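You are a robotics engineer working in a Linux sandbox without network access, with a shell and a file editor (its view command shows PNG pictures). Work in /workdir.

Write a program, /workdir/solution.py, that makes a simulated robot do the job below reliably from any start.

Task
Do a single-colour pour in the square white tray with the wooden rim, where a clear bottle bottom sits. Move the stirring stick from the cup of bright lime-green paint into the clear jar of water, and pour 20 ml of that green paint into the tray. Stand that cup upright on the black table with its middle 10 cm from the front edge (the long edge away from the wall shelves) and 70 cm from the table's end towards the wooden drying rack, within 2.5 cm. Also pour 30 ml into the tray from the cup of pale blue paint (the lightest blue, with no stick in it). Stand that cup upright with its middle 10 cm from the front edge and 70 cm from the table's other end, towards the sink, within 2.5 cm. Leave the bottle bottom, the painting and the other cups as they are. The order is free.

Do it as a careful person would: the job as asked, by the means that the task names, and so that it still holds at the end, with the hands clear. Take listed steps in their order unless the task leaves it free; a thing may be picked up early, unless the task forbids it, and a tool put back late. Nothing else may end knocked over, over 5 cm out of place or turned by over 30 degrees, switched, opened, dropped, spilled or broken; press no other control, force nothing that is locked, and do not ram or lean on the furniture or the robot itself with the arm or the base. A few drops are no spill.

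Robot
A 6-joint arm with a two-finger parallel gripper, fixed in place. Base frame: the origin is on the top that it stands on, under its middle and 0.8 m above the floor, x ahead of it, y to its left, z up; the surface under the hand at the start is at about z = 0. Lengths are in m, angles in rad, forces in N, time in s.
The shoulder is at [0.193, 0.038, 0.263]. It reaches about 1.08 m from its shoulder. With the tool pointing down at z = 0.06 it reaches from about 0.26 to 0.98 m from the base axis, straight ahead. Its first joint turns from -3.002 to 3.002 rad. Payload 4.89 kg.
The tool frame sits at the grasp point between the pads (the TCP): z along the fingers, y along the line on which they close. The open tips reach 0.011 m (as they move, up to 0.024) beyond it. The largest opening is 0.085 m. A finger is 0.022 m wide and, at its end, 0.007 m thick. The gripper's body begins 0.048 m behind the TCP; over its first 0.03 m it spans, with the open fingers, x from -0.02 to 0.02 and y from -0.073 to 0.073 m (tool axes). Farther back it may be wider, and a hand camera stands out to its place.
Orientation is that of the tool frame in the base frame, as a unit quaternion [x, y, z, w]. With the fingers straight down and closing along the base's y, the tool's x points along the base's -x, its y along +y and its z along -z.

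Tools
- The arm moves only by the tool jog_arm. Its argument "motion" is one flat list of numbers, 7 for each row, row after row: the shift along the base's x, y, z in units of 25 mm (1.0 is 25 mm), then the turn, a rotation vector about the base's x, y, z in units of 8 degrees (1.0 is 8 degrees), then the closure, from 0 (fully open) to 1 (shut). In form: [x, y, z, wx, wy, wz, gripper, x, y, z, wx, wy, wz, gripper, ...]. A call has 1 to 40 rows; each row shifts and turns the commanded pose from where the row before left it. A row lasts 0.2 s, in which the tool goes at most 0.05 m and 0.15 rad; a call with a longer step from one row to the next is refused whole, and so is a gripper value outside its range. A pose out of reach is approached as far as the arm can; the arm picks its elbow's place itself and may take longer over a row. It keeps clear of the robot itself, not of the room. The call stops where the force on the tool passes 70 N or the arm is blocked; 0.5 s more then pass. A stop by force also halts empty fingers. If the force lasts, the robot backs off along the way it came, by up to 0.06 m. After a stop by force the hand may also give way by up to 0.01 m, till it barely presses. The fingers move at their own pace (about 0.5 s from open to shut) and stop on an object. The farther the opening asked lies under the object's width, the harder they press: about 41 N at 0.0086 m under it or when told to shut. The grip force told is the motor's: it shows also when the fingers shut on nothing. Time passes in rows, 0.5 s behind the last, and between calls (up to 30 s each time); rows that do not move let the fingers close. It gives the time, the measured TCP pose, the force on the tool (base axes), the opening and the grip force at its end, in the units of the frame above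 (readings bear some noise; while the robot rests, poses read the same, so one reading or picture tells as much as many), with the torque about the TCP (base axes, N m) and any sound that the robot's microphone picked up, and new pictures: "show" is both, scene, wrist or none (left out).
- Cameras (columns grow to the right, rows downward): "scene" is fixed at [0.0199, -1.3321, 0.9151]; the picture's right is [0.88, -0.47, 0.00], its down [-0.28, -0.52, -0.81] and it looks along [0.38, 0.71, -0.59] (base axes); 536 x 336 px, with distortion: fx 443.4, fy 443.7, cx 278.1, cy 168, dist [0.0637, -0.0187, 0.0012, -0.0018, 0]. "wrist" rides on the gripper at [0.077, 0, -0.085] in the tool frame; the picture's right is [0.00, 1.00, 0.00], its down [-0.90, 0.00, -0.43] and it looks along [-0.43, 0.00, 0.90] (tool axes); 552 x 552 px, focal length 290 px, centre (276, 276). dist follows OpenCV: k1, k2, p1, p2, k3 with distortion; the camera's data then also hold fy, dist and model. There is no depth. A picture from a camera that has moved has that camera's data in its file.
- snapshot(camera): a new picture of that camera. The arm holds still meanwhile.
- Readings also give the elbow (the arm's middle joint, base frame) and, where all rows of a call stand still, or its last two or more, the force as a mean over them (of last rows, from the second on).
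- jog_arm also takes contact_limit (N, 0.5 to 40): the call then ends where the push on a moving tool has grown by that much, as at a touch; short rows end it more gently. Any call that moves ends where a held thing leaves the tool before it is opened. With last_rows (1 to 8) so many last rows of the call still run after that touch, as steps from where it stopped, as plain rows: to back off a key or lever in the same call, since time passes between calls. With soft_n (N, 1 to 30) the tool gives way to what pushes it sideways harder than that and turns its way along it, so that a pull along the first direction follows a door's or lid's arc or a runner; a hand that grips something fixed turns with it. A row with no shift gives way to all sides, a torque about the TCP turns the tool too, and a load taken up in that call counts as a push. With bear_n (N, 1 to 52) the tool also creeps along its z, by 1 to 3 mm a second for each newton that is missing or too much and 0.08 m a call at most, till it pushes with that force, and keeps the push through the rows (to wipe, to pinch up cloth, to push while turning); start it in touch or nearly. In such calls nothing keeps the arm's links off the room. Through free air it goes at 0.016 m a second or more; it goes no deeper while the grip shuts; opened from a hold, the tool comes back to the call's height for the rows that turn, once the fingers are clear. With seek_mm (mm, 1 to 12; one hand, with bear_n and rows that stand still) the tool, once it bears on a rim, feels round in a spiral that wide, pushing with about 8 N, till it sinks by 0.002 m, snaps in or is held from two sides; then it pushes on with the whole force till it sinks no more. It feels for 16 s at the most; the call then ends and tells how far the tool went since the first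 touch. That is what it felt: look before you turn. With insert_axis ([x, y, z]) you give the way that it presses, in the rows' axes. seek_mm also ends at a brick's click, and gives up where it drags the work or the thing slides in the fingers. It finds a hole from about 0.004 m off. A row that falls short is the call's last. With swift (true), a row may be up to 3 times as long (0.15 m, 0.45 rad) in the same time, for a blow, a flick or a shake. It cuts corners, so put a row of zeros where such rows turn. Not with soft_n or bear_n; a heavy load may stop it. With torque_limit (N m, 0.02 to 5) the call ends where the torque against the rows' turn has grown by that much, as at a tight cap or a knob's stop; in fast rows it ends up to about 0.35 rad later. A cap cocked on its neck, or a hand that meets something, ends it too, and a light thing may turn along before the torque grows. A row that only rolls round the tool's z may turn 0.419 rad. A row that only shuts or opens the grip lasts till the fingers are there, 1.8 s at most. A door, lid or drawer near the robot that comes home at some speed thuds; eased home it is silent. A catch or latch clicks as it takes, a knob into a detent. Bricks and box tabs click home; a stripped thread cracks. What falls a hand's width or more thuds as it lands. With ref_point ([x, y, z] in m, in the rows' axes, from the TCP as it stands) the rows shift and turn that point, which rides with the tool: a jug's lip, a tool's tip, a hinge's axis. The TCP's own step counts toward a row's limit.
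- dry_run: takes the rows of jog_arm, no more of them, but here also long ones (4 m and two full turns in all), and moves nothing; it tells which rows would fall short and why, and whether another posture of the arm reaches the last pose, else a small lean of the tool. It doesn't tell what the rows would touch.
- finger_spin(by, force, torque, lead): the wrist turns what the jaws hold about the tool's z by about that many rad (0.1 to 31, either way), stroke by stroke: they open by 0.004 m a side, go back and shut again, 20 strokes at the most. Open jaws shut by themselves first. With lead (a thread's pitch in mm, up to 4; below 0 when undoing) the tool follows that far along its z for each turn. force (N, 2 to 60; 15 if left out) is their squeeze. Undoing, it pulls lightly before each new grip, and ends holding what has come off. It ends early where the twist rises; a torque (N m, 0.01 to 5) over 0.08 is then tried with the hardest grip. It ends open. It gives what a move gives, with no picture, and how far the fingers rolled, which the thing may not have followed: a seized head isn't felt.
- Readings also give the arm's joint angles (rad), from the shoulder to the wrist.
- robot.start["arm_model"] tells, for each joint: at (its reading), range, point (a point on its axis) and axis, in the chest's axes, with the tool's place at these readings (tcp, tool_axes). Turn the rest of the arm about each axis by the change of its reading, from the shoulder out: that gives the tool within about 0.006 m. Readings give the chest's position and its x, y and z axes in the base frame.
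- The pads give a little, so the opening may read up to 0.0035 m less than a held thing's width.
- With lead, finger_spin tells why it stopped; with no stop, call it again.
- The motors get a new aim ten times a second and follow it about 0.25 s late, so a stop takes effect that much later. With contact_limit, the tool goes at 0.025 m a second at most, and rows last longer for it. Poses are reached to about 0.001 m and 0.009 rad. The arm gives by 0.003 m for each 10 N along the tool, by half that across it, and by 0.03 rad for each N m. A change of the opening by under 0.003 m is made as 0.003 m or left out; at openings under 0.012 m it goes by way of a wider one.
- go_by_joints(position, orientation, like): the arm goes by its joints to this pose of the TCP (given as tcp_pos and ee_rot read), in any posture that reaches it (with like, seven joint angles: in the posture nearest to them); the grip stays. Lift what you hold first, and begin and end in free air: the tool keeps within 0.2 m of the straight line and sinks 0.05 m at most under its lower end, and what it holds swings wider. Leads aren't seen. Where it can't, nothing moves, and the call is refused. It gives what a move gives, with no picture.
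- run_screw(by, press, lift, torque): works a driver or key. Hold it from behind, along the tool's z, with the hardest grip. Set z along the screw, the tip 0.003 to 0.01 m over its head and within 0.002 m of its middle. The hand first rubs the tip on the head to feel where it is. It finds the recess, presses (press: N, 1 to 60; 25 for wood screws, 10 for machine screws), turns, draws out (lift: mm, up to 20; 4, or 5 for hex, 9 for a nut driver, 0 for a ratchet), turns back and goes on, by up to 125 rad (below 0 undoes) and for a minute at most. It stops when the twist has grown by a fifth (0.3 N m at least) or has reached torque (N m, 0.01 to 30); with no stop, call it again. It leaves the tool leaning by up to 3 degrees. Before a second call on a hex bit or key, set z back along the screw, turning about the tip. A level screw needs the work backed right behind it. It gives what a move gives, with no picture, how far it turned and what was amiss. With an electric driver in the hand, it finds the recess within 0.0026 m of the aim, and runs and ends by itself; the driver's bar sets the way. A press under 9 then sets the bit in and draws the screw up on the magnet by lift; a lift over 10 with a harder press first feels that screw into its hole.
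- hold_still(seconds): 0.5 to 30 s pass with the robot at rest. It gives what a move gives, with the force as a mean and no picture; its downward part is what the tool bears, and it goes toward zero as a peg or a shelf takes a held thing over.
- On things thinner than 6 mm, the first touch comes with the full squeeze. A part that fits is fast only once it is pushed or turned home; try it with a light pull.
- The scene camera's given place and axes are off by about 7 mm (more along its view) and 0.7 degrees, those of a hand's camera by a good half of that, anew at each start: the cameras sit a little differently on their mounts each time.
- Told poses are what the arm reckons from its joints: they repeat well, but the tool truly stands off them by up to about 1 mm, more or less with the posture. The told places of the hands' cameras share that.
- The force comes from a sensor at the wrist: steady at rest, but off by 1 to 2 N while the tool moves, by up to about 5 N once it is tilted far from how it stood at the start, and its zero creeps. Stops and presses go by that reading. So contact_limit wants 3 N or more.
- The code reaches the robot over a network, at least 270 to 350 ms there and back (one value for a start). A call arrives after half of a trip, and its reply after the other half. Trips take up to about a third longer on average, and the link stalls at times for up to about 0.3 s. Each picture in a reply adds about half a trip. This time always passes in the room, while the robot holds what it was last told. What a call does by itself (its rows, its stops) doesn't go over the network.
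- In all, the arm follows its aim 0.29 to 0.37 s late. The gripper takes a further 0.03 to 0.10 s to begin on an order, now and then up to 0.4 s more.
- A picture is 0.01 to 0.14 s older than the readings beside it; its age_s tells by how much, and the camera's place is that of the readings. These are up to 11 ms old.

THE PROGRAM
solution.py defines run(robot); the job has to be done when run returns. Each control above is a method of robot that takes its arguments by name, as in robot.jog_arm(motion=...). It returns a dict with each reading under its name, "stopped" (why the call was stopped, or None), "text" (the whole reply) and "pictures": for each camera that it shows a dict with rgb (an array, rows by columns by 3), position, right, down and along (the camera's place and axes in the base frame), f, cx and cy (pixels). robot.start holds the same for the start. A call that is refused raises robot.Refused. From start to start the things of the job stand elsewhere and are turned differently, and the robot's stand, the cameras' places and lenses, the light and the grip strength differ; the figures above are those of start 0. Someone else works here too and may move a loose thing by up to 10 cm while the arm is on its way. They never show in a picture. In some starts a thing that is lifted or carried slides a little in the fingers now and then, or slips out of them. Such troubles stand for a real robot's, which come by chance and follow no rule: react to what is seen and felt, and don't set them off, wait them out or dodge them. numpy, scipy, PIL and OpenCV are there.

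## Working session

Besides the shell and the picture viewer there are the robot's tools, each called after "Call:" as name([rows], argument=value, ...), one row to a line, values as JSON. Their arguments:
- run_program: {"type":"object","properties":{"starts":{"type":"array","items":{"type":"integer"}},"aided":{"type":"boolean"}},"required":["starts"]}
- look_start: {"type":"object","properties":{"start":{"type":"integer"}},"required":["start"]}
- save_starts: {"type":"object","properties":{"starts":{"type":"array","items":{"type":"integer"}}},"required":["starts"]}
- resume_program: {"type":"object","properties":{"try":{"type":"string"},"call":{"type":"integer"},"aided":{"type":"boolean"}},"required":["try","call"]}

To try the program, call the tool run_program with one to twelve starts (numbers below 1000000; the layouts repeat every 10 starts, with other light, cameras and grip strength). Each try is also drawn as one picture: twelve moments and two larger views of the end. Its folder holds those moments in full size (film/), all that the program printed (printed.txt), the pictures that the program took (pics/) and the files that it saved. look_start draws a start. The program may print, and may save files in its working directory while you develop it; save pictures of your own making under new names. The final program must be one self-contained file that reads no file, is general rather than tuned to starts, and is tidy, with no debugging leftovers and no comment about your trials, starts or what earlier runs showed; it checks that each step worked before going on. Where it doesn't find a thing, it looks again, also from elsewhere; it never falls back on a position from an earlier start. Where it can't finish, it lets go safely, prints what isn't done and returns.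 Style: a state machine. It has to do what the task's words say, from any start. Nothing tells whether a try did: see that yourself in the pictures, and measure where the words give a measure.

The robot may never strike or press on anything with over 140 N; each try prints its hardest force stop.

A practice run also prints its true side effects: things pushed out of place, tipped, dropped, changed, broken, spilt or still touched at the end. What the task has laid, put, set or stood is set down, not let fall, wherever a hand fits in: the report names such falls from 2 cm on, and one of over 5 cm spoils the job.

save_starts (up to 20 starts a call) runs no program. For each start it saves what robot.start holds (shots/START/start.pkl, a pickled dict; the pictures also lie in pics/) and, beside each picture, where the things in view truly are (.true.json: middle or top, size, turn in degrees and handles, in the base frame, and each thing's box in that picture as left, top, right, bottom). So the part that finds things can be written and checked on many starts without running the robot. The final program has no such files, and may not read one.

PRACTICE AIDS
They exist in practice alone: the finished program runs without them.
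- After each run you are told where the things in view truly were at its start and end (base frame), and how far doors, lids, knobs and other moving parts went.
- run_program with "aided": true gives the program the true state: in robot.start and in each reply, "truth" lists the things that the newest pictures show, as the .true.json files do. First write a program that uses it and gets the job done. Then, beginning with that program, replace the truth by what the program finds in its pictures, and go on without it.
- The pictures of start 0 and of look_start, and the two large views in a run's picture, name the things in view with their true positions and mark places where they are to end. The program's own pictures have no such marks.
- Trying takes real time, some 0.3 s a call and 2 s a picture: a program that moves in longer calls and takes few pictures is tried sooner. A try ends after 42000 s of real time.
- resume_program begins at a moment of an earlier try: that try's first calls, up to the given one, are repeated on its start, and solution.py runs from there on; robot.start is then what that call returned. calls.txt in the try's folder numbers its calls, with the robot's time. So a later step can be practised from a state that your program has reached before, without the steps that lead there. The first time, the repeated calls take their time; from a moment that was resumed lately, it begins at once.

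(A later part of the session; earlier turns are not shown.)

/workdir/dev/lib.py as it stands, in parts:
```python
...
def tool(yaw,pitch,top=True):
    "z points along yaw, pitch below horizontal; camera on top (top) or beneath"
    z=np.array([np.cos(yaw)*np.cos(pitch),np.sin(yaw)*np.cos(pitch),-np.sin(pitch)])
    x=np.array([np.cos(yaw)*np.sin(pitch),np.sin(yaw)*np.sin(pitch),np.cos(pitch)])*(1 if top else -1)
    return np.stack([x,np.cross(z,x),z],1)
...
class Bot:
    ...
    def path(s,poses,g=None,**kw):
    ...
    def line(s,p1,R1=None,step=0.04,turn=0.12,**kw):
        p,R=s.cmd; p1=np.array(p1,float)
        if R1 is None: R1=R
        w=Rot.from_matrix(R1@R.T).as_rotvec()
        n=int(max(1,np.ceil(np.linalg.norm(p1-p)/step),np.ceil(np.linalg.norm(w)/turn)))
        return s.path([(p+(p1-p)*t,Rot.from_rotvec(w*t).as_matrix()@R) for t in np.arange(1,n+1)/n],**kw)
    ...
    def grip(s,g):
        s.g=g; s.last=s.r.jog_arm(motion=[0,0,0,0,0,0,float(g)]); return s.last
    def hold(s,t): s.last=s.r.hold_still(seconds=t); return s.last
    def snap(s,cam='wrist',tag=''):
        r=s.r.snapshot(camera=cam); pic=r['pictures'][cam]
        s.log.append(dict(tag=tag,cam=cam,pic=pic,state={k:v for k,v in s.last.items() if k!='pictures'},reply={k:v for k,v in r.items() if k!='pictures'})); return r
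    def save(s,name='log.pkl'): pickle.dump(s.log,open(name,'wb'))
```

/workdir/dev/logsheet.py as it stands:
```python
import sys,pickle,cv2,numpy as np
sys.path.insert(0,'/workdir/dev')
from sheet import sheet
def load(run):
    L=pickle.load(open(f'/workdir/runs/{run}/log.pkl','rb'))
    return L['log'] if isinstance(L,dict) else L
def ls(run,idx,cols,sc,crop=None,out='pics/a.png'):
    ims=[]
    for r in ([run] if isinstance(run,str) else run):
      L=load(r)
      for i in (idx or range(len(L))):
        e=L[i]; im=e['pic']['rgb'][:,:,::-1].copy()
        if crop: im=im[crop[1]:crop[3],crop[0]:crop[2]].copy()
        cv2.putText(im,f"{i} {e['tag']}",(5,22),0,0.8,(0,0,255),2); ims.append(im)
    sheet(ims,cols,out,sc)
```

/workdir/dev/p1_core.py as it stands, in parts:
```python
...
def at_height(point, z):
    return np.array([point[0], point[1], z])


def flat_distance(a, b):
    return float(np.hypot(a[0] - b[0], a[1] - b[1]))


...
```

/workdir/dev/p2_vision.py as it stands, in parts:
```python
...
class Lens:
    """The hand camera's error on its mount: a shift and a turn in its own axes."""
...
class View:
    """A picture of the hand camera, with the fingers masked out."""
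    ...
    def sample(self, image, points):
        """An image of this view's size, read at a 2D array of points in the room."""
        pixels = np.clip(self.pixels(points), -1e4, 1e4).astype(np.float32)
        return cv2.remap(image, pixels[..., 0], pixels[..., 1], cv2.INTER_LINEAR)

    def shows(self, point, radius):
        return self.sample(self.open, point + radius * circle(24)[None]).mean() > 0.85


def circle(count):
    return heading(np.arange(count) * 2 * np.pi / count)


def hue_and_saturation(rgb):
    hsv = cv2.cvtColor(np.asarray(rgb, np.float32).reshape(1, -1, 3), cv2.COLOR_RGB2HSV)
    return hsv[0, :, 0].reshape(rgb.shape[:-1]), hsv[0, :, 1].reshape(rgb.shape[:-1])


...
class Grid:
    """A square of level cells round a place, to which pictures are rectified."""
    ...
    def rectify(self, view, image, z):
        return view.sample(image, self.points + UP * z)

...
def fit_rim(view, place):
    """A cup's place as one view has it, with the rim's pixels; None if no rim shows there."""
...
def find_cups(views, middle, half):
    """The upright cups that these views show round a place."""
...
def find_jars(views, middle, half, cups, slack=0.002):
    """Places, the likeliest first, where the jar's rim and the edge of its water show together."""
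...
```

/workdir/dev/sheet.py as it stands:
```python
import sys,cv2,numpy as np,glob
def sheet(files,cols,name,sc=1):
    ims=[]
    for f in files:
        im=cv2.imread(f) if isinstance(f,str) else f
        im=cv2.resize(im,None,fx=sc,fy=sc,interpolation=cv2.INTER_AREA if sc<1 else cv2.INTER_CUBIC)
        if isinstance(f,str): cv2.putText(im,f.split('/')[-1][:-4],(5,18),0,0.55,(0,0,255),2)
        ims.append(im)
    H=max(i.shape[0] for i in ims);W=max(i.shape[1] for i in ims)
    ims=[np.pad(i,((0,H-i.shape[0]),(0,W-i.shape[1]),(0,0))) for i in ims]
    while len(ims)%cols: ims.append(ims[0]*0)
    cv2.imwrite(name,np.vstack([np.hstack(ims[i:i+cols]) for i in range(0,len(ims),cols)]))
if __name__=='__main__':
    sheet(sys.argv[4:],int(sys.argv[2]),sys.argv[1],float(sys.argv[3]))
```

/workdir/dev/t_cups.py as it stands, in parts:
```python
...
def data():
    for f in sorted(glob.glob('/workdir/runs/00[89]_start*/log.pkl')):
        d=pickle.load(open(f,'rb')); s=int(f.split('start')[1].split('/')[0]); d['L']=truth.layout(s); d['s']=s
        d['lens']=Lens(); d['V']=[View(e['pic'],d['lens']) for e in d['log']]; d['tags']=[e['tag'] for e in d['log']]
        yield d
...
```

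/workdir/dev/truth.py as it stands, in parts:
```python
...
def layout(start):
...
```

```bash
cd /workdir; cat > /tmp/a.py <<'E'
import sys;sys.path.insert(0,'/workdir/dev')
from logsheet import *
import truth
L=load('009_start4')
print([e['tag'] for e in L])
print(truth.layout(4)['jar'])
for e in L:
    print(e['tag'],[(t['name'],np.round(t['centre'],3)) for t in e['truth'] if 'jar' in t['name']])
ls('009_start4',[0,1,2,5,6,7],3,0.8)
for s in range(10):
    l=truth.layout(s); d=l['jar']-l['c']; print(s,round(d@l['u'],3),round(d@l['v'],3), np.round(l['jar'],3))
E
python /tmp/a.py
```

```text
['o1', 'o2', 'o3', 'e0', 'e1.9', 'jar', 'jar', 'jar', 'green', 'green', 'green', 'pale', 'pale', 'pale']
[ 0.404 -0.234  0.   ]
o1 [('rinse water jar', array([ 0.404, -0.234,  0.05 ]))]
o2 [('rinse water jar', array([ 0.404, -0.234,  0.05 ]))]
o3 [('rinse water jar', array([ 0.404, -0.234,  0.05 ]))]
e0 [('rinse water jar', array([ 0.404, -0.234,  0.05 ]))]
e1.9 [('rinse water jar', array([ 0.404, -0.234,  0.05 ]))]
jar [('rinse water jar', array([ 0.404, -0.234,  0.05 ]))]
jar [('rinse water jar', array([ 0.404, -0.234,  0.05 ]))]
jar [('rinse water jar', array([ 0.404, -0.234,  0.05 ]))]
green [('rinse water jar', array([ 0.404, -0.234,  0.05 ]))]
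green [('rinse water jar', array([ 0.404, -0.234,  0.05 ]))]
green [('rinse water jar', array([ 0.404, -0.234,  0.05 ]))]
pale [('rinse water jar', array([ 0.404, -0.234,  0.05 ]))]
pale [('rinse water jar', array([ 0.404, -0.234,  0.05 ]))]
pale [('rinse water jar', array([ 0.404, -0.234,  0.05 ]))]
0 -0.259 -0.274 [ 0.401 -0.364  0.   ]
1 -0.19 -0.27 [ 0.453 -0.34   0.   ]
2 -0.192 -0.244 [ 0.47 -0.32  0.  ]
3 -0.283 -0.184 [ 0.448 -0.213  0.   ]
4 -0.298 -0.18 [ 0.404 -0.234  0.   ]
5 -0.293 -0.153 [ 0.463 -0.184  0.   ]
6 -0.355 -0.18 [ 0.4   -0.159  0.   ]
7 -0.344 -0.186 [ 0.403 -0.171  0.   ]
8 -0.339 -0.226 [ 0.379 -0.203  0.   ]
9 -0.351 -0.179 [ 1.001 -0.171  0.   ]
```

View /workdir/pics/a.png

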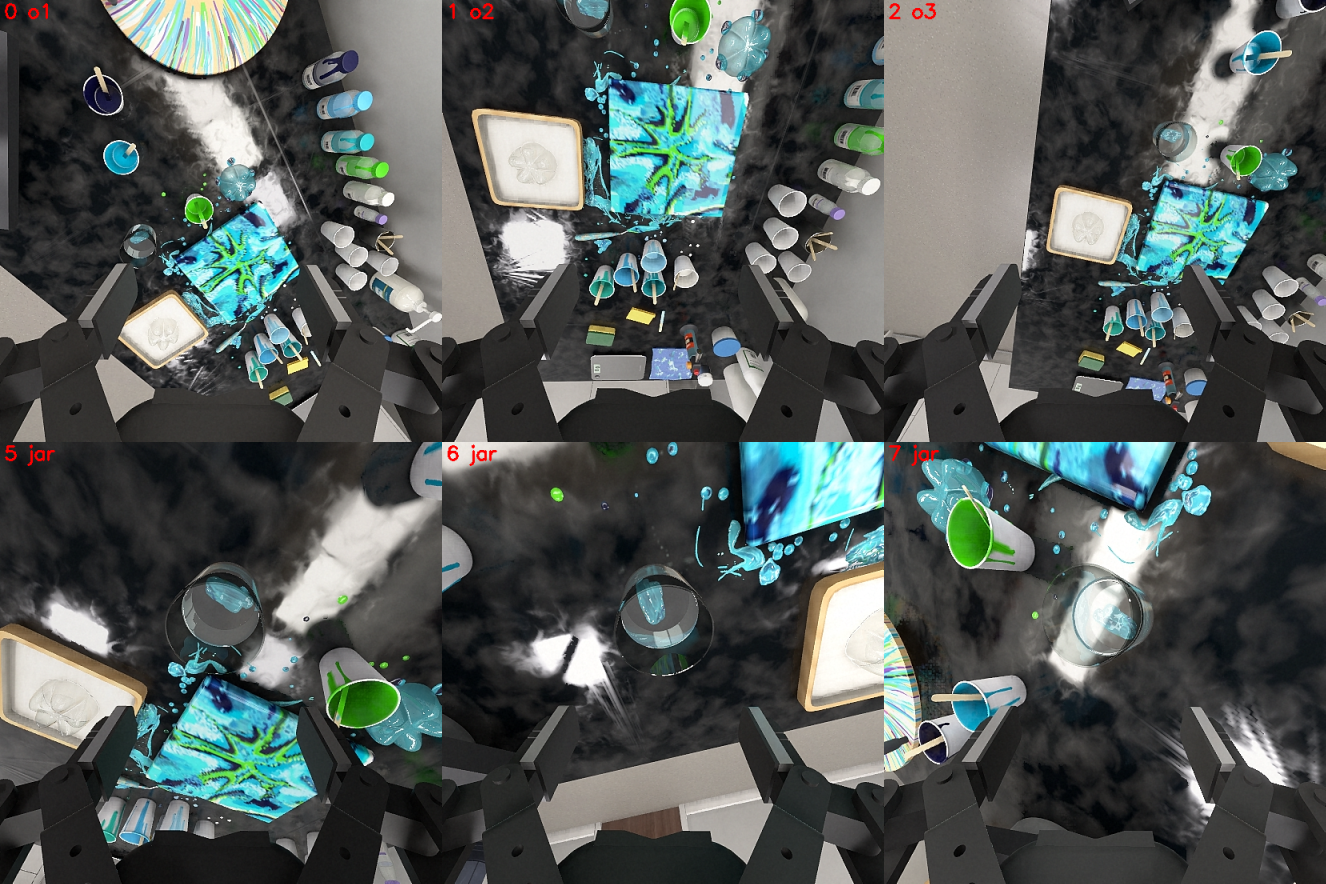

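```bash
cd /workdir; cat > /tmp/a.py <<'E'
import sys;sys.path.insert(0,'/workdir/dev')
from t_cups import *
err=pickle.load(open('/workdir/dev/lens.pkl','rb'))
def rimwhite(view,place):
    radii=np.linspace(0.032,0.036,5)[:,None,None]
    w=view.sample(view.rgb.min(2),at_height(place,CUP_HEIGHT)+radii*circle(36)).max(0)
    return np.percentile(w,30)
def dark(view,place):
    radii=np.linspace(0.01,0.045,8)[:,None,None]
    w=view.sample(view.rgb.max(2),at_height(place,JAR_HEIGHT)+radii*circle(36))
    return np.percentile(w,50)
for d in data():
    L,V,lens=d['L'],d['V'],d['lens']; lens.error=err[d['s']]; mid=np.array([0.6,-0.25])
    cups=find_cups(V[:5],mid,0.7); out=[]
    for c in cups:
        n=min(names+['jar'],key=lambda k:flat_distance(L[k],c.place)); e=flat_distance(L[n],c.place)
        ws=[rimwhite(v,fit_rim(v,c.place)[0]) for v in V[:5] if fit_rim(v,c.place)]
        out.append(f"{n if e<0.03 else '?'}:{np.median(ws):.0f}")
    print(d['s'],' '.join(out))
    J=find_jars(V[:5],mid,0.7,[],0.004)[:7]
    print('    ',[(round(s,2),round(flat_distance(p,L['jar'])*1000),round(min([dark(v,p) for v in V[:5] if v.shows(p+.1*UP,.042)],default=-1))) for s,p in J])
E
python /tmp/a.py
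```

```text
0 turq:224 green:204 navy:224 ?:245 pale:204 teal:165 ?:242 jar:63 blue:152 aqua:159 white:236 ?:213
     [(0.67, 4, 75), (0.55, 421, 38), (0.5, 301, 133), (0.45, 759, 44), (0.44, 273, 127), (0.42, 661, 41), (0.41, 679, -1)]
9 pale:225 ?:242 green:192 ?:241 blue:176 teal:173 ?:245 white:239 aqua:195 turq:193 navy:206 jar:57
     [(0.53, 594, 176), (0.51, 636, 133), (0.51, 679, 131), (0.47, 6, 49), (0.45, 739, 151), (0.44, 698, 81), (0.44, 687, 100)]
11 jar:80 navy:240 green:214 ?:239 pale:222 blue:174 teal:165 white:236 ?:249 aqua:163 turq:230
     [(0.69, 5, 76), (0.54, 477, 46), (0.41, 632, 45), (0.41, 717, 45), (0.4, 359, 114), (0.4, 608, 48), (0.39, 287, 138)]
19 green:160 pale:193 blue:107 aqua:152 teal:128 ?:195 turq:160 ?:185 ?:184 white:203 navy:158 jar:58 ?:82
     [(0.62, 636, 134), (0.56, 682, 112), (0.56, 740, 144), (0.51, 598, 179), (0.49, 182, 116), (0.48, 692, 106), (0.46, 7, 53)]
2 ?:251 navy:243 teal:175 turq:237 blue:176 pale:233 green:222 ?:245 white:248 aqua:181 ?:250 jar:73 ?:249
     [(0.68, 2, 93), (0.56, 339, 167), (0.53, 459, 55), (0.46, 261, 185), (0.45, 697, 51), (0.42, 581, 56), (0.41, 485, 175)]
3 navy:226 green:215 blue:159 pale:215 teal:175 turq:208 ?:245 ?:244 aqua:163 white:242 jar:92 ?:nan ?:nan
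     [(0.6, 353, 51), (0.59, 3, 94), (0.52, 234, 107), (0.45, 181, 129), (0.45, 712, 48), (0.43, 596, 96), (0.42, 543, 153)]
4 ?:242 navy:230 turq:232 pale:213 teal:157 blue:169 ?:242 ?:252 green:209 white:243 aqua:166 jar:99 ?:232
     [(0.56, 6, 137), (0.52, 335, 44), (0.47, 216, 123), (0.42, 720, 51), (0.41, 662, 47), (0.41, 592, 136), (0.39, 170, 135)]
5 navy:213 pale:187 blue:142 ?:217 turq:199 aqua:142 teal:140 ?:195 green:196 white:209 ?:203 jar:137 ?:197
     [(0.6, 211, 140), (0.58, 5, 81), (0.56, 331, 48), (0.47, 686, 100), (0.45, 539, 157), (0.45, 623, 53), (0.42, 148, 178)]
6 navy:212 green:195 blue:136 ?:217 pale:185 turq:205 ?:226 teal:147 ?:215 aqua:145 white:213 jar:77 ?:224
     [(0.61, 288, 49), (0.59, 4, 84), (0.53, 170, 111), (0.47, 186, 132), (0.46, 752, 92), (0.46, 625, 133), (0.44, 610, 152)]
7 ?:219 navy:221 green:194 turq:217 teal:161 ?:213 pale:207 aqua:173 blue:139 ?:214 white:223 jar:94 ?:192
     [(0.57, 300, 53), (0.52, 3, 103), (0.5, 190, 146), (0.49, 751, 46), (0.49, 180, 161), (0.47, 702, 147), (0.45, 622, 156)]
8 navy:233 ?:247 green:212 turq:221 aqua:176 blue:160 ?:234 ?:242 pale:214 teal:174 ?:244 jar:104 white:239
     [(0.6, 329, 61), (0.59, 3, 96), (0.57, 213, 189), (0.48, 601, 203), (0.47, 771, 62), (0.45, 226, 162), (0.44, 656, 147)]
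numpy/_core/fromnumeric.py:3860: RuntimeWarning: Mean of empty slice.
  return _methods._mean(a, axis=axis, dtype=dtype,
numpy/_core/_methods.py:144: RuntimeWarning: invalid value encountered in scalar divide
  ret = ret.dtype.type(ret / rcount)
```

```bash
cd /workdir; for r in 004 005 006 007; do echo $r; ls runs/${r}_start1; python - <<E
import sys;sys.path.insert(0,'dev')
from logsheet import *
try: print([(i,e['tag']) for i,e in enumerate(load('${r}_start1'))])
except Exception as e: print(e)
E
done; cat dev/lib.py | head -120; cat dev/sheet.py
```

```text
004
calls.txt
film
film.png
log.pkl
pics
printed.txt
solution.py
[(0, 'pre'), (1, 'pre2'), (2, 'held'), (3, 'lifted'), (4, 'overjar'), (5, 'injar'), (6, 'released'), (7, 'above'), (8, 'above2'), (9, 'at'), (10, 'gripped'), (11, 'up'), (12, '')]
005
calls.txt
film
film.png
log.pkl
pics
printed.txt
solution.py
[(0, 't0'), (1, 't15'), (2, 't30'), (3, 't40'), (4, 't50'), (5, 't55'), (6, 't58'), (7, 't61'), (8, 't64'), (9, 't64b'), (10, 't67'), (11, 't67b'), (12, 't70'), (13, 't70b'), (14, 't73'), (15, 't73b'), (16, ''), (17, 'back'), (18, 'back2'), (19, '')]
006
calls.txt
film
film.png
log.pkl
pics
printed.txt
solution.py
[(0, 't0'), (1, 't69'), (2, 'b69'), (3, 'p69'), (4, 't70.5'), (5, 'b70.5'), (6, 'p70.5'), (7, 't72'), (8, 'b72'), (9, 'p72'), (10, 't73.5'), (11, 'b73.5'), (12, 'p73.5'), (13, 't75'), (14, 'b75'), (15, 'p75'), (16, 't76.5'), (17, 'b76.5'), (18, 'p76.5'), (19, 't78'), (20, 'b78'), (21, 'p78'), (22, 't80'), (23, 'b80'), (24, 'p80'), (25, 't82'), (26, 'b82'), (27, 'p82'), (28, 't85'), (29, 'b85'), (30, 'p85'), (31, 't90'), (32, 'b90'), (33, 'p90')]
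007
calls.txt
film
film.png
log.pkl
pics
printed.txt
solution.py
[(0, 'full'), (1, 'full'), (2, 'full'), (3, 'full'), (4, 'full'), (5, 't0'), (6, 't'), (7, 'b'), (8, 'after'), (9, 'after'), (10, 'after'), (11, 'after'), (12, 'after'), (13, 'puddle')]
import numpy as np, pickle, os, json
from scipy.spatial.transform import Rotation as Rot
np.set_printoptions(precision=4,suppress=True,linewidth=160)
A2,A3,D4,D5,D6=0.425,0.392,0.134,0.1,0.2421
P0=np.array([0.06,0,0.263])
LO=np.array([-2.967,-1.658,0.035,-1.152,-2.967,-3.054]);HI=np.array([2.967,1.955,2.862,4.765,2.967,3.054])
def rx(a):c,s=np.cos(a),np.sin(a);return np.array([[1,0,0],[0,c,-s],[0,s,c]])
def ry(a):c,s=np.cos(a),np.sin(a);return np.array([[c,0,s],[0,1,0],[-s,0,c]])
def rz(a):c,s=np.cos(a),np.sin(a);return np.array([[c,-s,0],[s,c,0],[0,0,1]])
R0=np.diag([-1.,1,-1])
def fk(q):
    ph=q[1]+q[2]-q[3]
    R=rz(q[0])@ry(ph)@rx(np.pi/2-q[4])@R0@rz(q[5])
    w=A2*np.array([np.sin(q[1]),0,np.cos(q[1])])+A3*np.array([np.sin(q[1]+q[2]),0,np.cos(q[1]+q[2])])+[0,D4,0]+D5*ry(ph)[:,0]
    return P0+rz(q[0])@w+D6*R[:,2],R
def ik(p,R,flip=False):
    w=np.asarray(p)-D6*R[:,2]-P0
    r=np.hypot(w[0],w[1])
    if r<D4: return None
    q0=np.arctan2(w[1],w[0])-np.arcsin(D4/r)
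    Rl=rz(-q0)@R; z=Rl[:,2]
    q4=np.arccos(np.clip(z[1],-1,1))*(-1 if flip else 1); s=np.sin(q4)
    ph=np.arctan2(-z[0]/s,-z[2]/s)
    M=(ry(ph)@rx(np.pi/2-q4)@R0).T@Rl
    q5=np.arctan2(M[1,0],M[0,0])
    v=rz(-q0)@w-D5*ry(ph)[:,0]
    c=(v[0]**2+v[2]**2-A2**2-A3**2)/(2*A2*A3)
    if abs(c)>1: return None
    q2=np.arccos(c)
    q1=np.arctan2(v[0],v[2])-np.arctan2(A3*np.sin(q2),A2+A3*c)
    q3=(q1+q2-ph-LO[3])%(2*np.pi)+LO[3]
    q=np.array([q0,q1,q2,q3,q4,q5])
    if (q<LO).any() or (q>HI).any(): return None
    return q
def tool(yaw,pitch,top=True):
    "z points along yaw, pitch below horizontal; camera on top (top) or beneath"
    z=np.array([np.cos(yaw)*np.cos(pitch),np.sin(yaw)*np.cos(pitch),-np.sin(pitch)])
    x=np.array([np.cos(yaw)*np.sin(pitch),np.sin(yaw)*np.sin(pitch),np.cos(pitch)])*(1 if top else -1)
    return np.stack([x,np.cross(z,x),z],1)
CAM_P=np.array([0.077,0,-0.085]); a=np.arctan2(0.4309,0.9024)
CAM_R=np.array([[0,1,0],[-np.cos(a),0,-np.sin(a)],[-np.sin(a),0,np.cos(a)]]).T
def cam_to_tool(c,yaw,pitch):
    "camera at c, looks along yaw, pitch below horizontal, with the hand on the far side"
    R=tool(yaw,pitch+a,False)
    return np.asarray(c)-R@CAM_P,R
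class Bot:
    def __init__(s,robot):
        s.r=robot; s.last=robot.start; s.g=0.; s.log=[]; s.cmd=(s.p,s.R)
    @property
    def p(s): return np.array(s.last['tcp_pos'])
    @property
    def R(s): return Rot.from_quat(s.last['ee_rot']).as_matrix()
    @property
    def q(s): return np.array(s.last['joint angles'])[[0,1,3,4,5,6]]
    def path(s,poses,g=None,**kw):
        if g is not None: s.g=g
        p,R=s.cmd; rows=[]; s.cmd=poses[-1]
        for p1,R1 in poses:
            rows.append([*((p1-p)/0.025),*(Rot.from_matrix(R1@R.T).as_rotvec()/np.radians(8)),s.g]); p,R=p1,R1
        for i in range(0,len(rows),40):
            s.last=s.r.jog_arm(motion=[float(x) for r in rows[i:i+40] for x in r],**kw)
            if s.last['stopped']: print('STOP',s.last['stopped']); s.cmd=(s.p,s.R); break
        return s.last
    def line(s,p1,R1=None,step=0.04,turn=0.12,**kw):
        p,R=s.cmd; p1=np.array(p1,float)
        if R1 is None: R1=R
        w=Rot.from_matrix(R1@R.T).as_rotvec()
        n=int(max(1,np.ceil(np.linalg.norm(p1-p)/step),np.ceil(np.linalg.norm(w)/turn)))
        return s.path([(p+(p1-p)*t,Rot.from_rotvec(w*t).as_matrix()@R) for t in np.arange(1,n+1)/n],**kw)
    def joints(s,p1,R1,flip=False,step=0.035,turn=0.11,**kw):
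        q1=ik(p1,R1,flip); q0=s.q
        if q1 is None: print('no ik',p1); return None
        if (q1[4]<0)!=(q0[4]<0):
            s.last=s.r.go_by_joints(position=[float(x) for x in p1],orientation=[float(x) for x in Rot.from_matrix(R1).as_quat()],like=[float(x) for x in np.insert(q1,2,0)])
            return s.last
        n=1
        while True:
            P=[fk(q0+(q1-q0)*t) for t in np.arange(n+1)/n]
            if all(np.linalg.norm(P[i+1][0]-P[i][0])<step and Rot.from_matrix(P[i+1][1]@P[i][1].T).magnitude()<turn for i in range(n)): break
            n=n+1+n//5
        return s.path(P[1:],**kw)
    def grip(s,g):
        s.g=g; s.last=s.r.jog_arm(motion=[0,0,0,0,0,0,float(g)]); return s.last
    def hold(s,t): s.last=s.r.hold_still(seconds=t); return s.last
    def snap(s,cam='wrist',tag=''):
        r=s.r.snapshot(camera=cam); pic=r['pictures'][cam]
        s.log.append(dict(tag=tag,cam=cam,pic=pic,state={k:v for k,v in s.last.items() if k!='pictures'},reply={k:v for k,v in r.items() if k!='pictures'})); return r
    def save(s,name='log.pkl'): pickle.dump(s.log,open(name,'wb'))
import sys,cv2,numpy as np,glob
def sheet(files,cols,name,sc=1):
    ims=[]
    for f in files:
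        im=cv2.imread(f) if isinstance(f,str) else f
        im=cv2.resize(im,None,fx=sc,fy=sc,interpolation=cv2.INTER_AREA if sc<1 else cv2.INTER_CUBIC)
        if isinstance(f,str): cv2.putText(im,f.split('/')[-1][:-4],(5,18),0,0.55,(0,0,255),2)
        ims.append(im)
    H=max(i.shape[0] for i in ims);W=max(i.shape[1] for i in ims)
    ims=[np.pad(i,((0,H-i.shape[0]),(0,W-i.shape[1]),(0,0))) for i in ims]
    while len(ims)%cols: ims.append(ims[0]*0)
    cv2.imwrite(name,np.vstack([np.hstack(ims[i:i+cols]) for i in range(0,len(ims),cols)]))
if __name__=='__main__':
    sheet(sys.argv[4:],int(sys.argv[2]),sys.argv[1],float(sys.argv[3]))
```

```bash
cd /workdir; cat runs/006_start1/solution.py; python - <<E
import sys;sys.path.insert(0,'dev')
from logsheet import *
ls('006_start1',list(range(6,34,3)),5,0.6)
E
```

```text
import sys,os
sys.path.insert(0,'/workdir/dev')
from lib import *
D=np.radians
def run(robot):
    b=Bot(robot); b.g=0.28
    yaw=D(-100); f=np.array([np.cos(yaw),np.sin(yaw),0]); ax=np.cross([0,0,1],f)
    R=tool(yaw,D(50)); lip_t=R.T@(f*0.034+[0,0,0.02])
    def pose(t,lip):
        Rt=tool(yaw,D(50+t)); return lip-Rt@lip_t,Rt
    lip=np.array([0.635,-0.509,0.10])
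    b.line(b.p+[0,0,0.08],step=0.02)
    b.line(*pose(0,lip+[0,0,0.14]),step=0.02)
    b.line(*pose(0,lip+[0,0,0.03]),step=0.02)
    tl=lambda: np.degrees(np.arctan2(-b.R[2,2],b.R[2,0]))-50
    cmd=list(pose(0,lip+[0,0,0.03]))
    def go(poses):
        rows=[]
        for p1,R1 in poses:
            rows+=[*((p1-cmd[0])/0.025),*(Rot.from_matrix(R1@cmd[1].T).as_rotvec()/np.radians(8)),b.g]; cmd[:]=p1,R1
        b.last=robot.jog_arm(motion=[float(x) for x in rows])
    P=lambda x: pose(x,lip+[0,0,0.03*max(0,1-x/50)])
    for i in range(3): go([P(0)]); print('zero',tl(),b.p-cmd[0])
    b.hold(2); b.snap(tag='t0')
    for t in (69,70.5,72,73.5,75,76.5,78,80,82,85,90):
        go([P(x) for x in list(np.linspace(0,t-8,14)[1:])+list(np.linspace(t-8,t,9)[1:])])
        a=tl(); b.hold(8); b.snap(tag=f't{t}'); print(t,a,tl(),b.p-cmd[0])
        go([P(x) for x in np.linspace(t,0,18)[1:]]); print('   back',tl(),b.p-cmd[0])
        b.hold(2); b.snap(tag=f'b{t}')
        go([(P(0)[0]-f*k*0.012+[0,0,k*0.012],R) for k in range(1,8)]); b.snap(tag=f'p{t}')
        go([(P(0)[0]-f*k*0.012+[0,0,k*0.012],R) for k in range(6,-1,-1)])
    b.save()
```

View /workdir/pics/a.png

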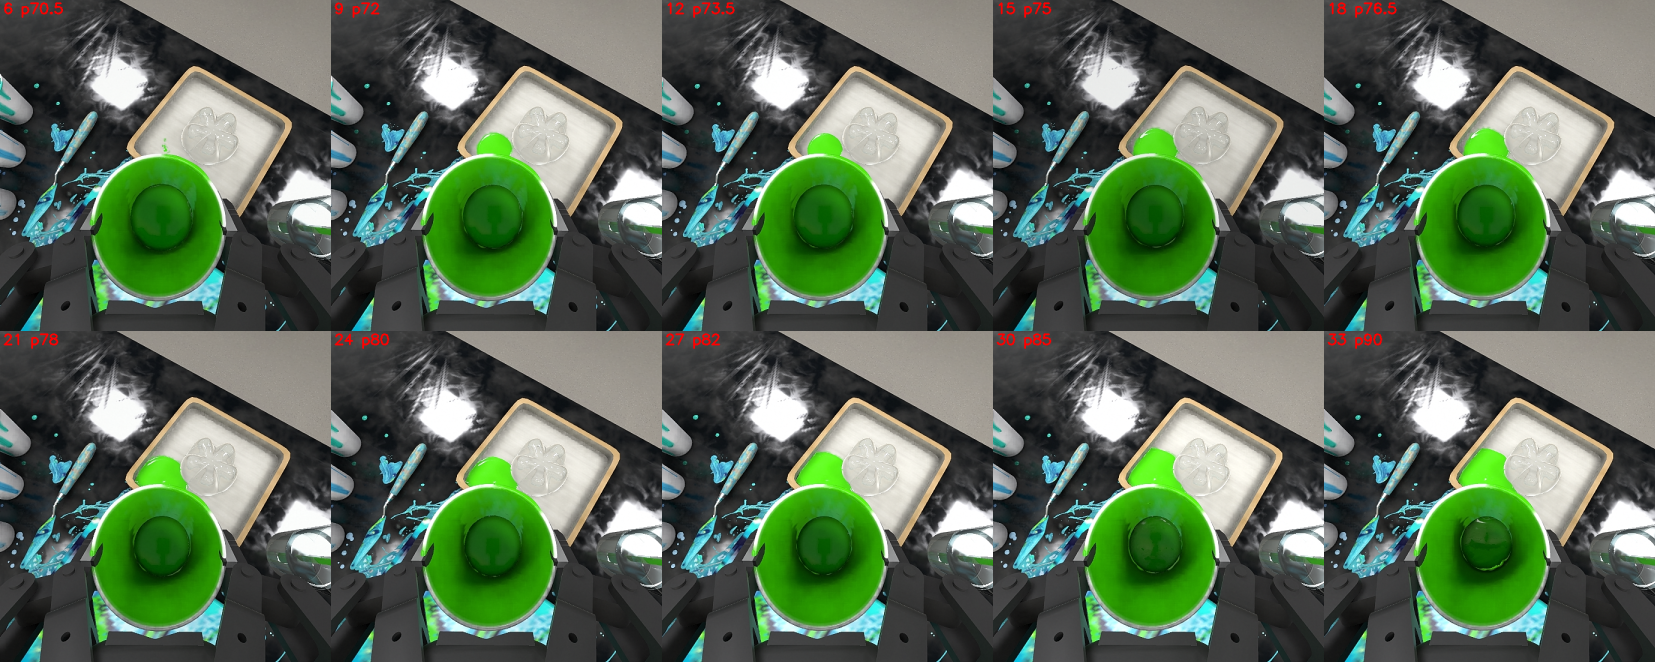

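```bash
cd /workdir; cat runs/007_start1/solution.py | tail -25; python - <<E
import sys;sys.path.insert(0,'dev')
from logsheet import *
ls('007_start1',[5,6,7,13],4,0.8)
E
```

```text
    cup=np.array([0.563,-0.076,0])
    def views(c,tag):
        for yaw,pit in ((-100,50),):
          for dx,dy in ((0,0),(0.04,0),(-0.04,0),(0,0.04),(0,-0.04)):
            R=tool(D(yaw),D(pit)); b.line(c+[dx,dy,0.105],R,step=0.02); b.snap(tag=tag)
    b.line(cup+[0,0,0.0595],step=0.01); b.grip(0); b.line(cup+[0,0,0.105],step=0.01)
    views(cup,'full')
    b.line(cup+[0,0,0.105]); b.line(cup+[0,0,0.058],step=0.01)
    for g in (0.2,0.26,0.30,0.33): r=b.grip(g); print(g,r['finger_gap'],r['grasp_force'])
    yaw=D(-100); f=np.array([np.cos(yaw),np.sin(yaw),0])
    R=tool(yaw,D(50)); lip_t=R.T@(f*0.034+[0,0,0.022])
    def pose(t,lip):
        Rt=tool(yaw,D(50+t)); return lip-Rt@lip_t,Rt
    lip=np.array([0.43,-0.18,0.10])
    b.line(b.p+[0,0,0.1],step=0.02)
    P=lambda x: pose(x,lip+[0,0,0.03*max(0,1-x/50)])
    b.line(*P(0),step=0.02); b.snap(tag='t0')
    t=77
    b.path([P(x) for x in list(np.linspace(0,t-12,14)[1:])+list(np.linspace(t-12,t,25)[1:])])
    b.hold(15); b.snap(tag='t'); print(np.degrees(np.arctan2(-b.R[2,2],b.R[2,0]))-50)
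    b.path([P(x) for x in np.linspace(t,0,25)[1:]]); b.hold(2); b.snap(tag='b')
    b.line(cup+[0,0,0.15],step=0.02); b.line(cup+[0,0,0.0575],step=0.01); b.grip(0); b.line(cup+[0,0,0.105],step=0.01)
    views(cup,'after')
    b.line(lip+[0,0,0.12]); b.snap(tag='puddle')
    b.save()
```

View /workdir/pics/a.png

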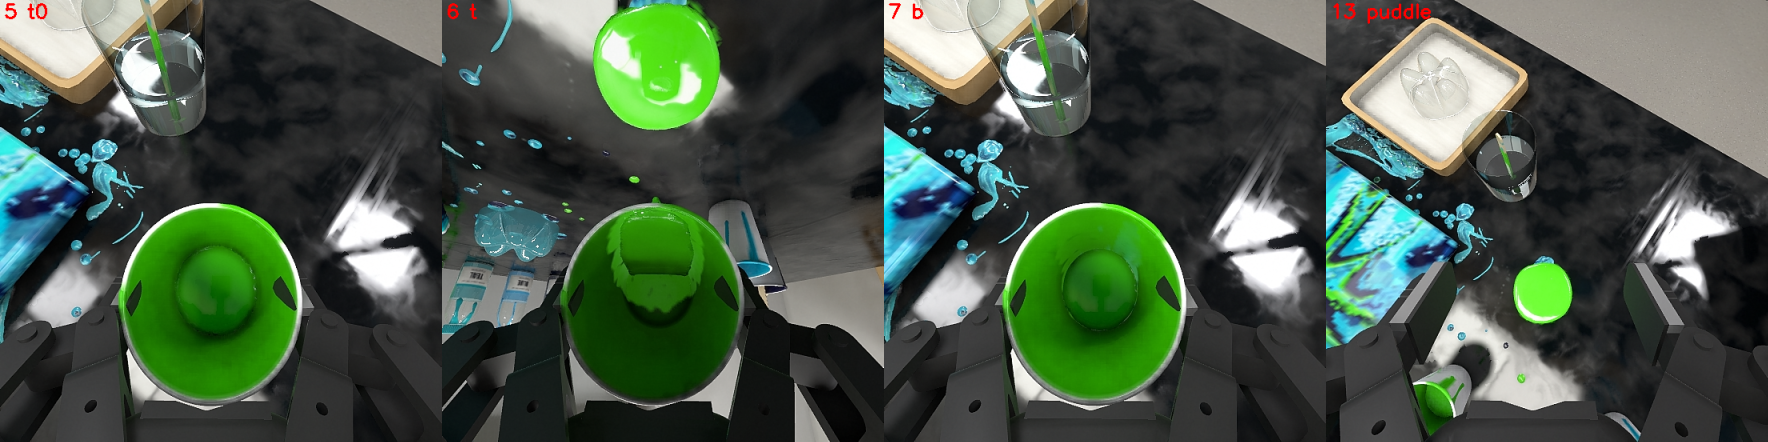

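```bash
cd /workdir
python - <<E
import sys;sys.path.insert(0,'dev')
from logsheet import *
ls(['008_start9','009_start5'],[8,9,10,11,12,13],6,1.1,(150,90,420,330))
E
```

```text
(no output)
```

View /workdir/pics/a.png

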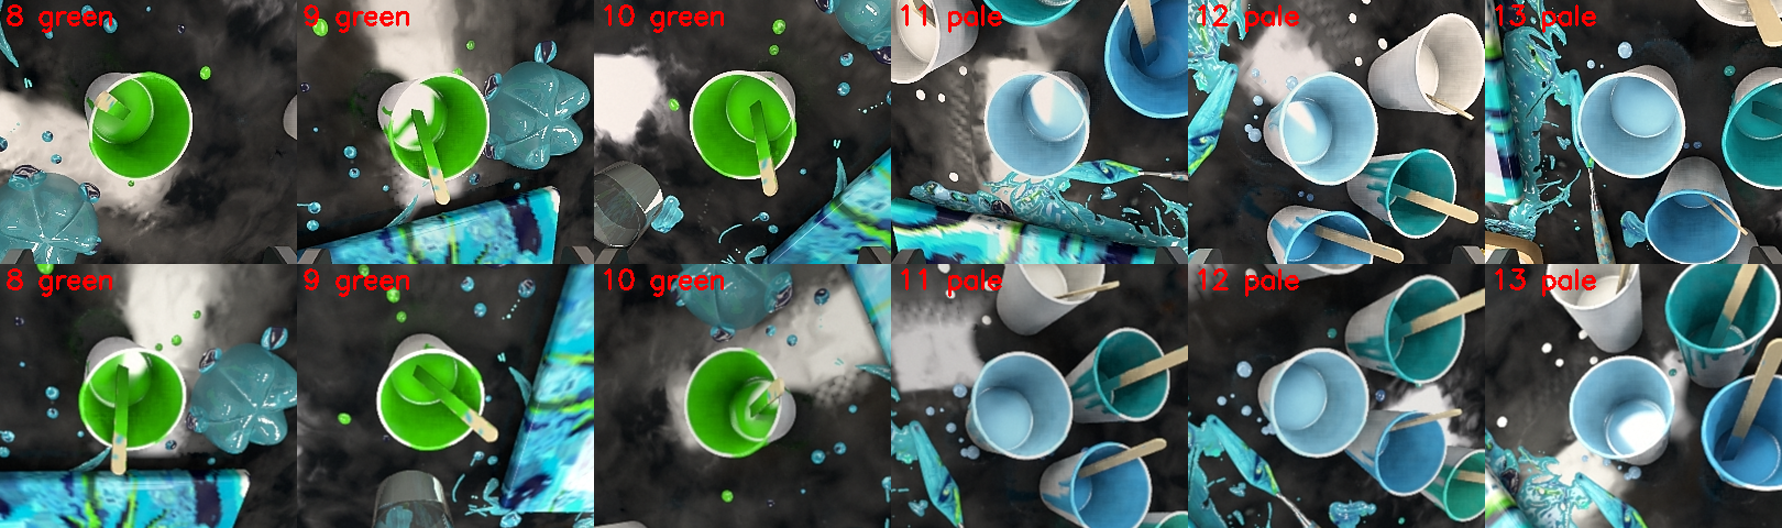

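```bash
cd /workdir; cat > solution.py <<'E'
import sys,os,json
sys.path.insert(0,'/workdir/dev')
from lib import *
D=np.radians
def run(robot):
    t=json.load(open('/workdir/dev/param.json'))['t']
    b=Bot(robot); b.g=0.31; b.grip(0.31)
    yaw=D(-100); f=np.array([np.cos(yaw),np.sin(yaw),0])
    R=tool(yaw,D(50)); lip_t=R.T@(f*0.034+[0,0,0.0205])
    def pose(t,lip):
        Rt=tool(yaw,D(50+t)); return lip-Rt@lip_t,Rt
    lip=np.array([0.43,-0.18,0.10])
    b.line(b.p+[0,0,0.08],step=0.02)
    P=lambda x: pose(x,lip+[0,0,0.03*max(0,1-x/50)])
    tl=lambda: np.degrees(np.arctan2(-b.R[2,2],b.R[2,0]))-50
    b.line(*P(0),step=0.02)
    b.path([P(x) for x in np.linspace(0,62,20)[1:]])
    b.hold(2)
    for x in np.arange(63,t,0.5):
        b.path([P(x)]); b.snap(tag=f'{tl():.1f}')
    for i in range(5): b.hold(1); b.snap(tag=f'{tl():.1f}')
    b.path([P(x) for x in np.linspace(t,0,25)[1:]])
    b.save()
E
echo '{"t":84}' > dev/param.json
```

```text
(no output)
```

Call:
resume_program(try="004_start1", call=38)

```text
start 1: the program ran to its end; ended at 166 s after 100 calls; force stops 0; side effects: spilled 20 ml or g; cup green is still touched; something was spilt; picture: runs/010_start1/film.png
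truly, at the start (base frame, m): green stirring stick middle [0.569, -0.086, 0.053], turned -60.0 degrees; rinse water jar middle [0.453, -0.34, 0.05], turned 50.0 degrees; green paint cup middle [0.563, -0.076, 0.04], turned -45.0 degrees; lipped pouring panel middle [0.552, -0.509, 0.011], turned -45.0 degrees; painting table middle [0.778, -0.283, -0.4], turned -45.0 degrees; pale blue paint cup middle [0.924, -0.451, 0.04], turned -45.0 degrees; painted bottle bottom middle [0.662, 0.003, 0.023], turned -28.0 degrees; wet painting middle [0.747, -0.242, 0.015], turned -43.0 degrees; turquoise stirring stick middle [0.381, 0.017, 0.053], turned 58.0 degrees; turquoise paint cup middle [0.375, 0.007, 0.04], turned -45.0 degrees; navy stirring stick middle [0.326, 0.128, 0.053], turned 105.0 degrees; navy paint cup middle [0.329, 0.117, 0.04], turned -45.0 degrees
truly, at the end (base frame, m): green stirring stick middle [0.452, -0.336, 0.061], turned -149.0 degrees; rinse water jar middle [0.453, -0.34, 0.05], turned 50.0 degrees; green paint cup middle [0.437, -0.147, 0.089], turned -45.0 degrees; lipped pouring panel middle [0.552, -0.509, 0.011], turned -45.0 degrees; painting table middle [0.778, -0.283, -0.4], turned -45.0 degrees; pale blue paint cup middle [0.924, -0.451, 0.04], turned -45.0 degrees; turquoise paint cup middle [0.375, 0.007, 0.04], turned -45.0 degrees; turquoise stirring stick middle [0.381, 0.017, 0.053], turned 58.0 degrees; painted bottle bottom middle [0.662, 0.003, 0.023], turned -28.0 degrees; navy paint cup middle [0.329, 0.117, 0.04], turned -45.0 degrees; navy stirring stick middle [0.326, 0.128, 0.053], turned 105.0 degrees; wet painting middle [0.747, -0.242, 0.015], turned -43.0 degrees; spare bottle bottom middle [0.551, -0.508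, 0.029], turned -45.0 degrees
```

```bash
cd /workdir; cat runs/010_start1/printed.txt; python - <<E
import sys;sys.path.insert(0,'dev')
from logsheet import *
L=load('010_start1'); print([(i,e['tag']) for i,e in enumerate(L)])
ls('010_start1',list(range(11,47)),9,0.62,(130,0,430,400))
E
```

```text
[(0, '62.5'), (1, '63.3'), (2, '63.9'), (3, '64.3'), (4, '64.6'), (5, '65.3'), (6, '65.6'), (7, '66.4'), (8, '66.7'), (9, '67.0'), (10, '67.7'), (11, '68.4'), (12, '69.1'), (13, '68.9'), (14, '69.7'), (15, '70.4'), (16, '71.1'), (17, '71.0'), (18, '71.7'), (19, '72.3'), (20, '73.0'), (21, '73.0'), (22, '73.7'), (23, '74.5'), (24, '75.1'), (25, '75.0'), (26, '75.8'), (27, '76.4'), (28, '76.4'), (29, '77.1'), (30, '77.8'), (31, '78.5'), (32, '78.5'), (33, '79.2'), (34, '79.9'), (35, '80.2'), (36, '80.6'), (37, '81.3'), (38, '81.6'), (39, '82.4'), (40, '83.0'), (41, '83.0'), (42, '83.0'), (43, '83.0'), (44, '83.0'), (45, '83.0'), (46, '83.0')]
```

View /workdir/pics/a.png

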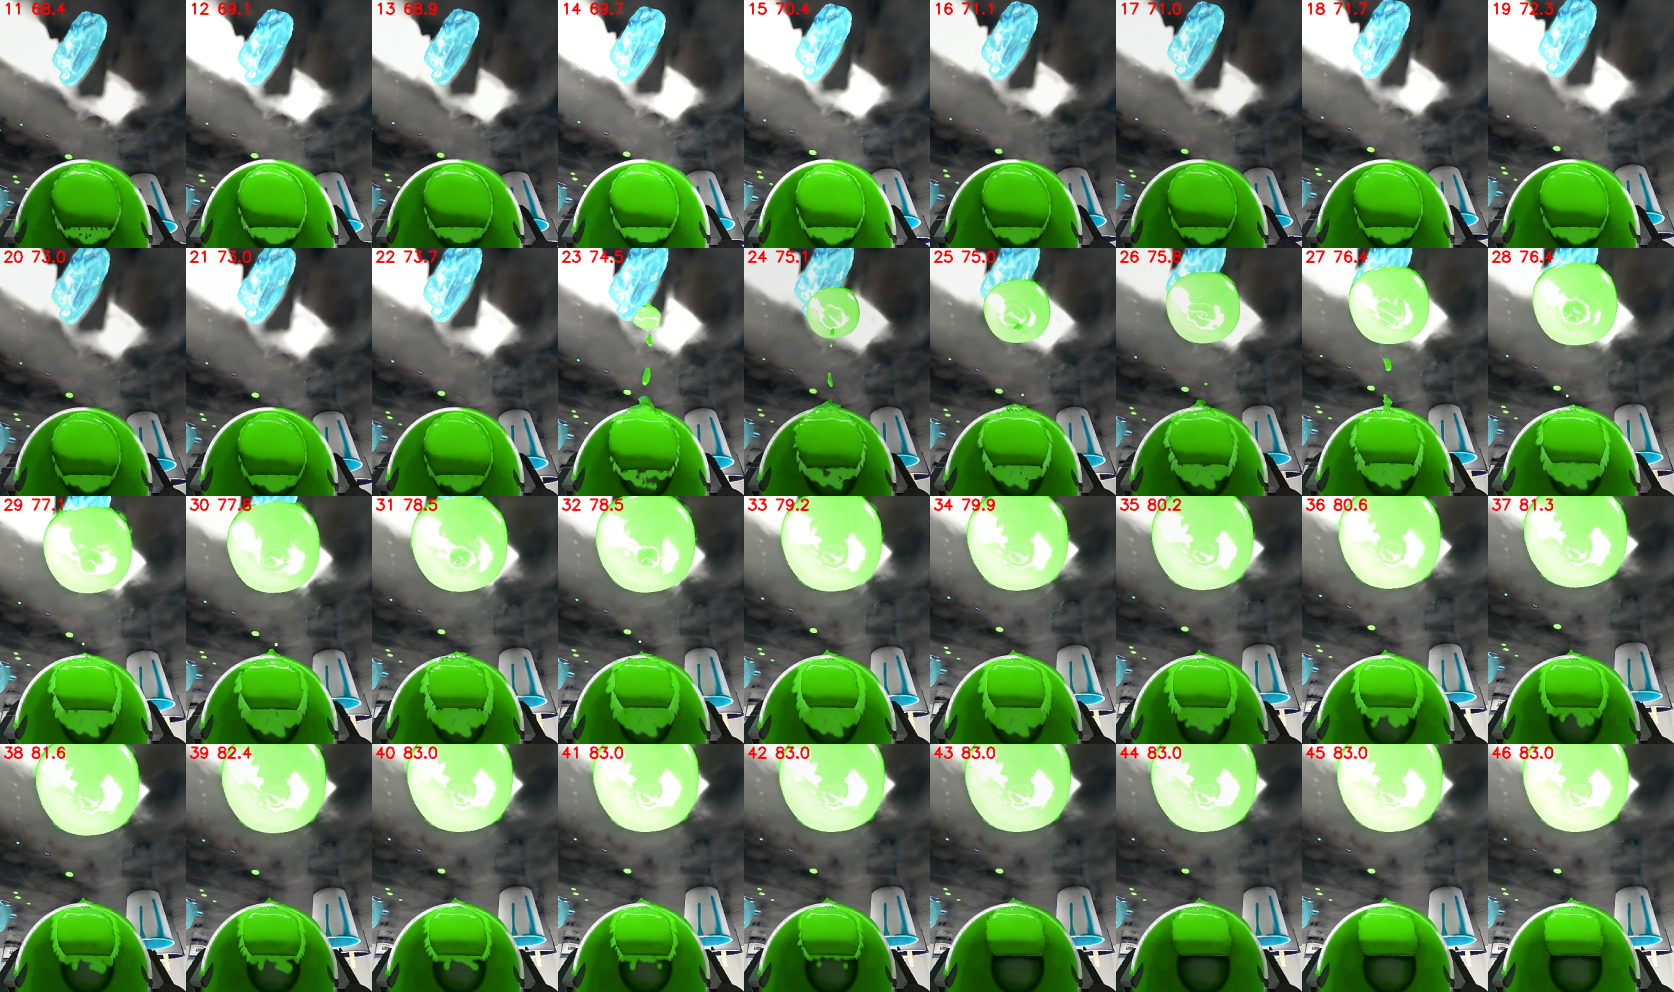

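```bash
cd /workdir
cat > /tmp/a.py <<'E'
import sys;sys.path.insert(0,'/workdir/dev')
from logsheet import *
from p2_vision import *
from scipy.ndimage import binary_fill_holes,label
err=pickle.load(open('/workdir/dev/lens.pkl','rb'))
lens=Lens()
def area(e,mid,z):
    v=View(e['pic'],lens,0.062); g=Grid(mid,0.06,0.0005)
    rgb=g.rectify(v,v.rgb,z); h,s=hue_and_saturation(rgb)
    m=(h>60)&(h<140)&(rgb[...,1]-rgb[...,2]>14)
    m=cv2.morphologyEx(m.astype(np.uint8),cv2.MORPH_OPEN,np.ones((7,7),np.uint8))
    l,n=label(m)
    if n==0: return 0,rgb
    m=l==np.bincount(l[l>0]).argmax()
    hull=cv2.convexHull(np.argwhere(m)[:,::-1].astype(np.int32)); rgb=np.ascontiguousarray(rgb); cv2.polylines(rgb,[hull],True,(255,0,0),1)
    return cv2.contourArea(hull)*g.cell**2*1e4,rgb
ims=[]
L=load('010_start1')
for i in list(range(22,36))+[46]:
    a,im=area(L[i],np.array([0.43,-0.18]),0.002); print(i,L[i]['tag'],round(L[i]['reply']['time'],1),round(a,1)); ims.append(im[...,::-1].astype(np.uint8))
L=load('007_start1')
for i in (6,13):
    a,im=area(L[i],np.array([0.43,-0.18]),0.002); print(i,round(a,1)); ims.append(im[...,::-1].astype(np.uint8))
sheet(ims,6,'pics/a.png',1)
E
python /tmp/a.py
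```

```text
Traceback (most recent call last):
  File "/tmp/a.py", line 20, in <module>
    a,im=area(L[i],np.array([0.43,-0.18]),0.002); print(i,L[i]['tag'],round(L[i]['reply']['time'],1),round(a,1)); ims.append(im[...,::-1].astype(np.uint8))
                                                                            ~~~~~~~~~~~~~^^^^^^^^
KeyError: 'time'
```

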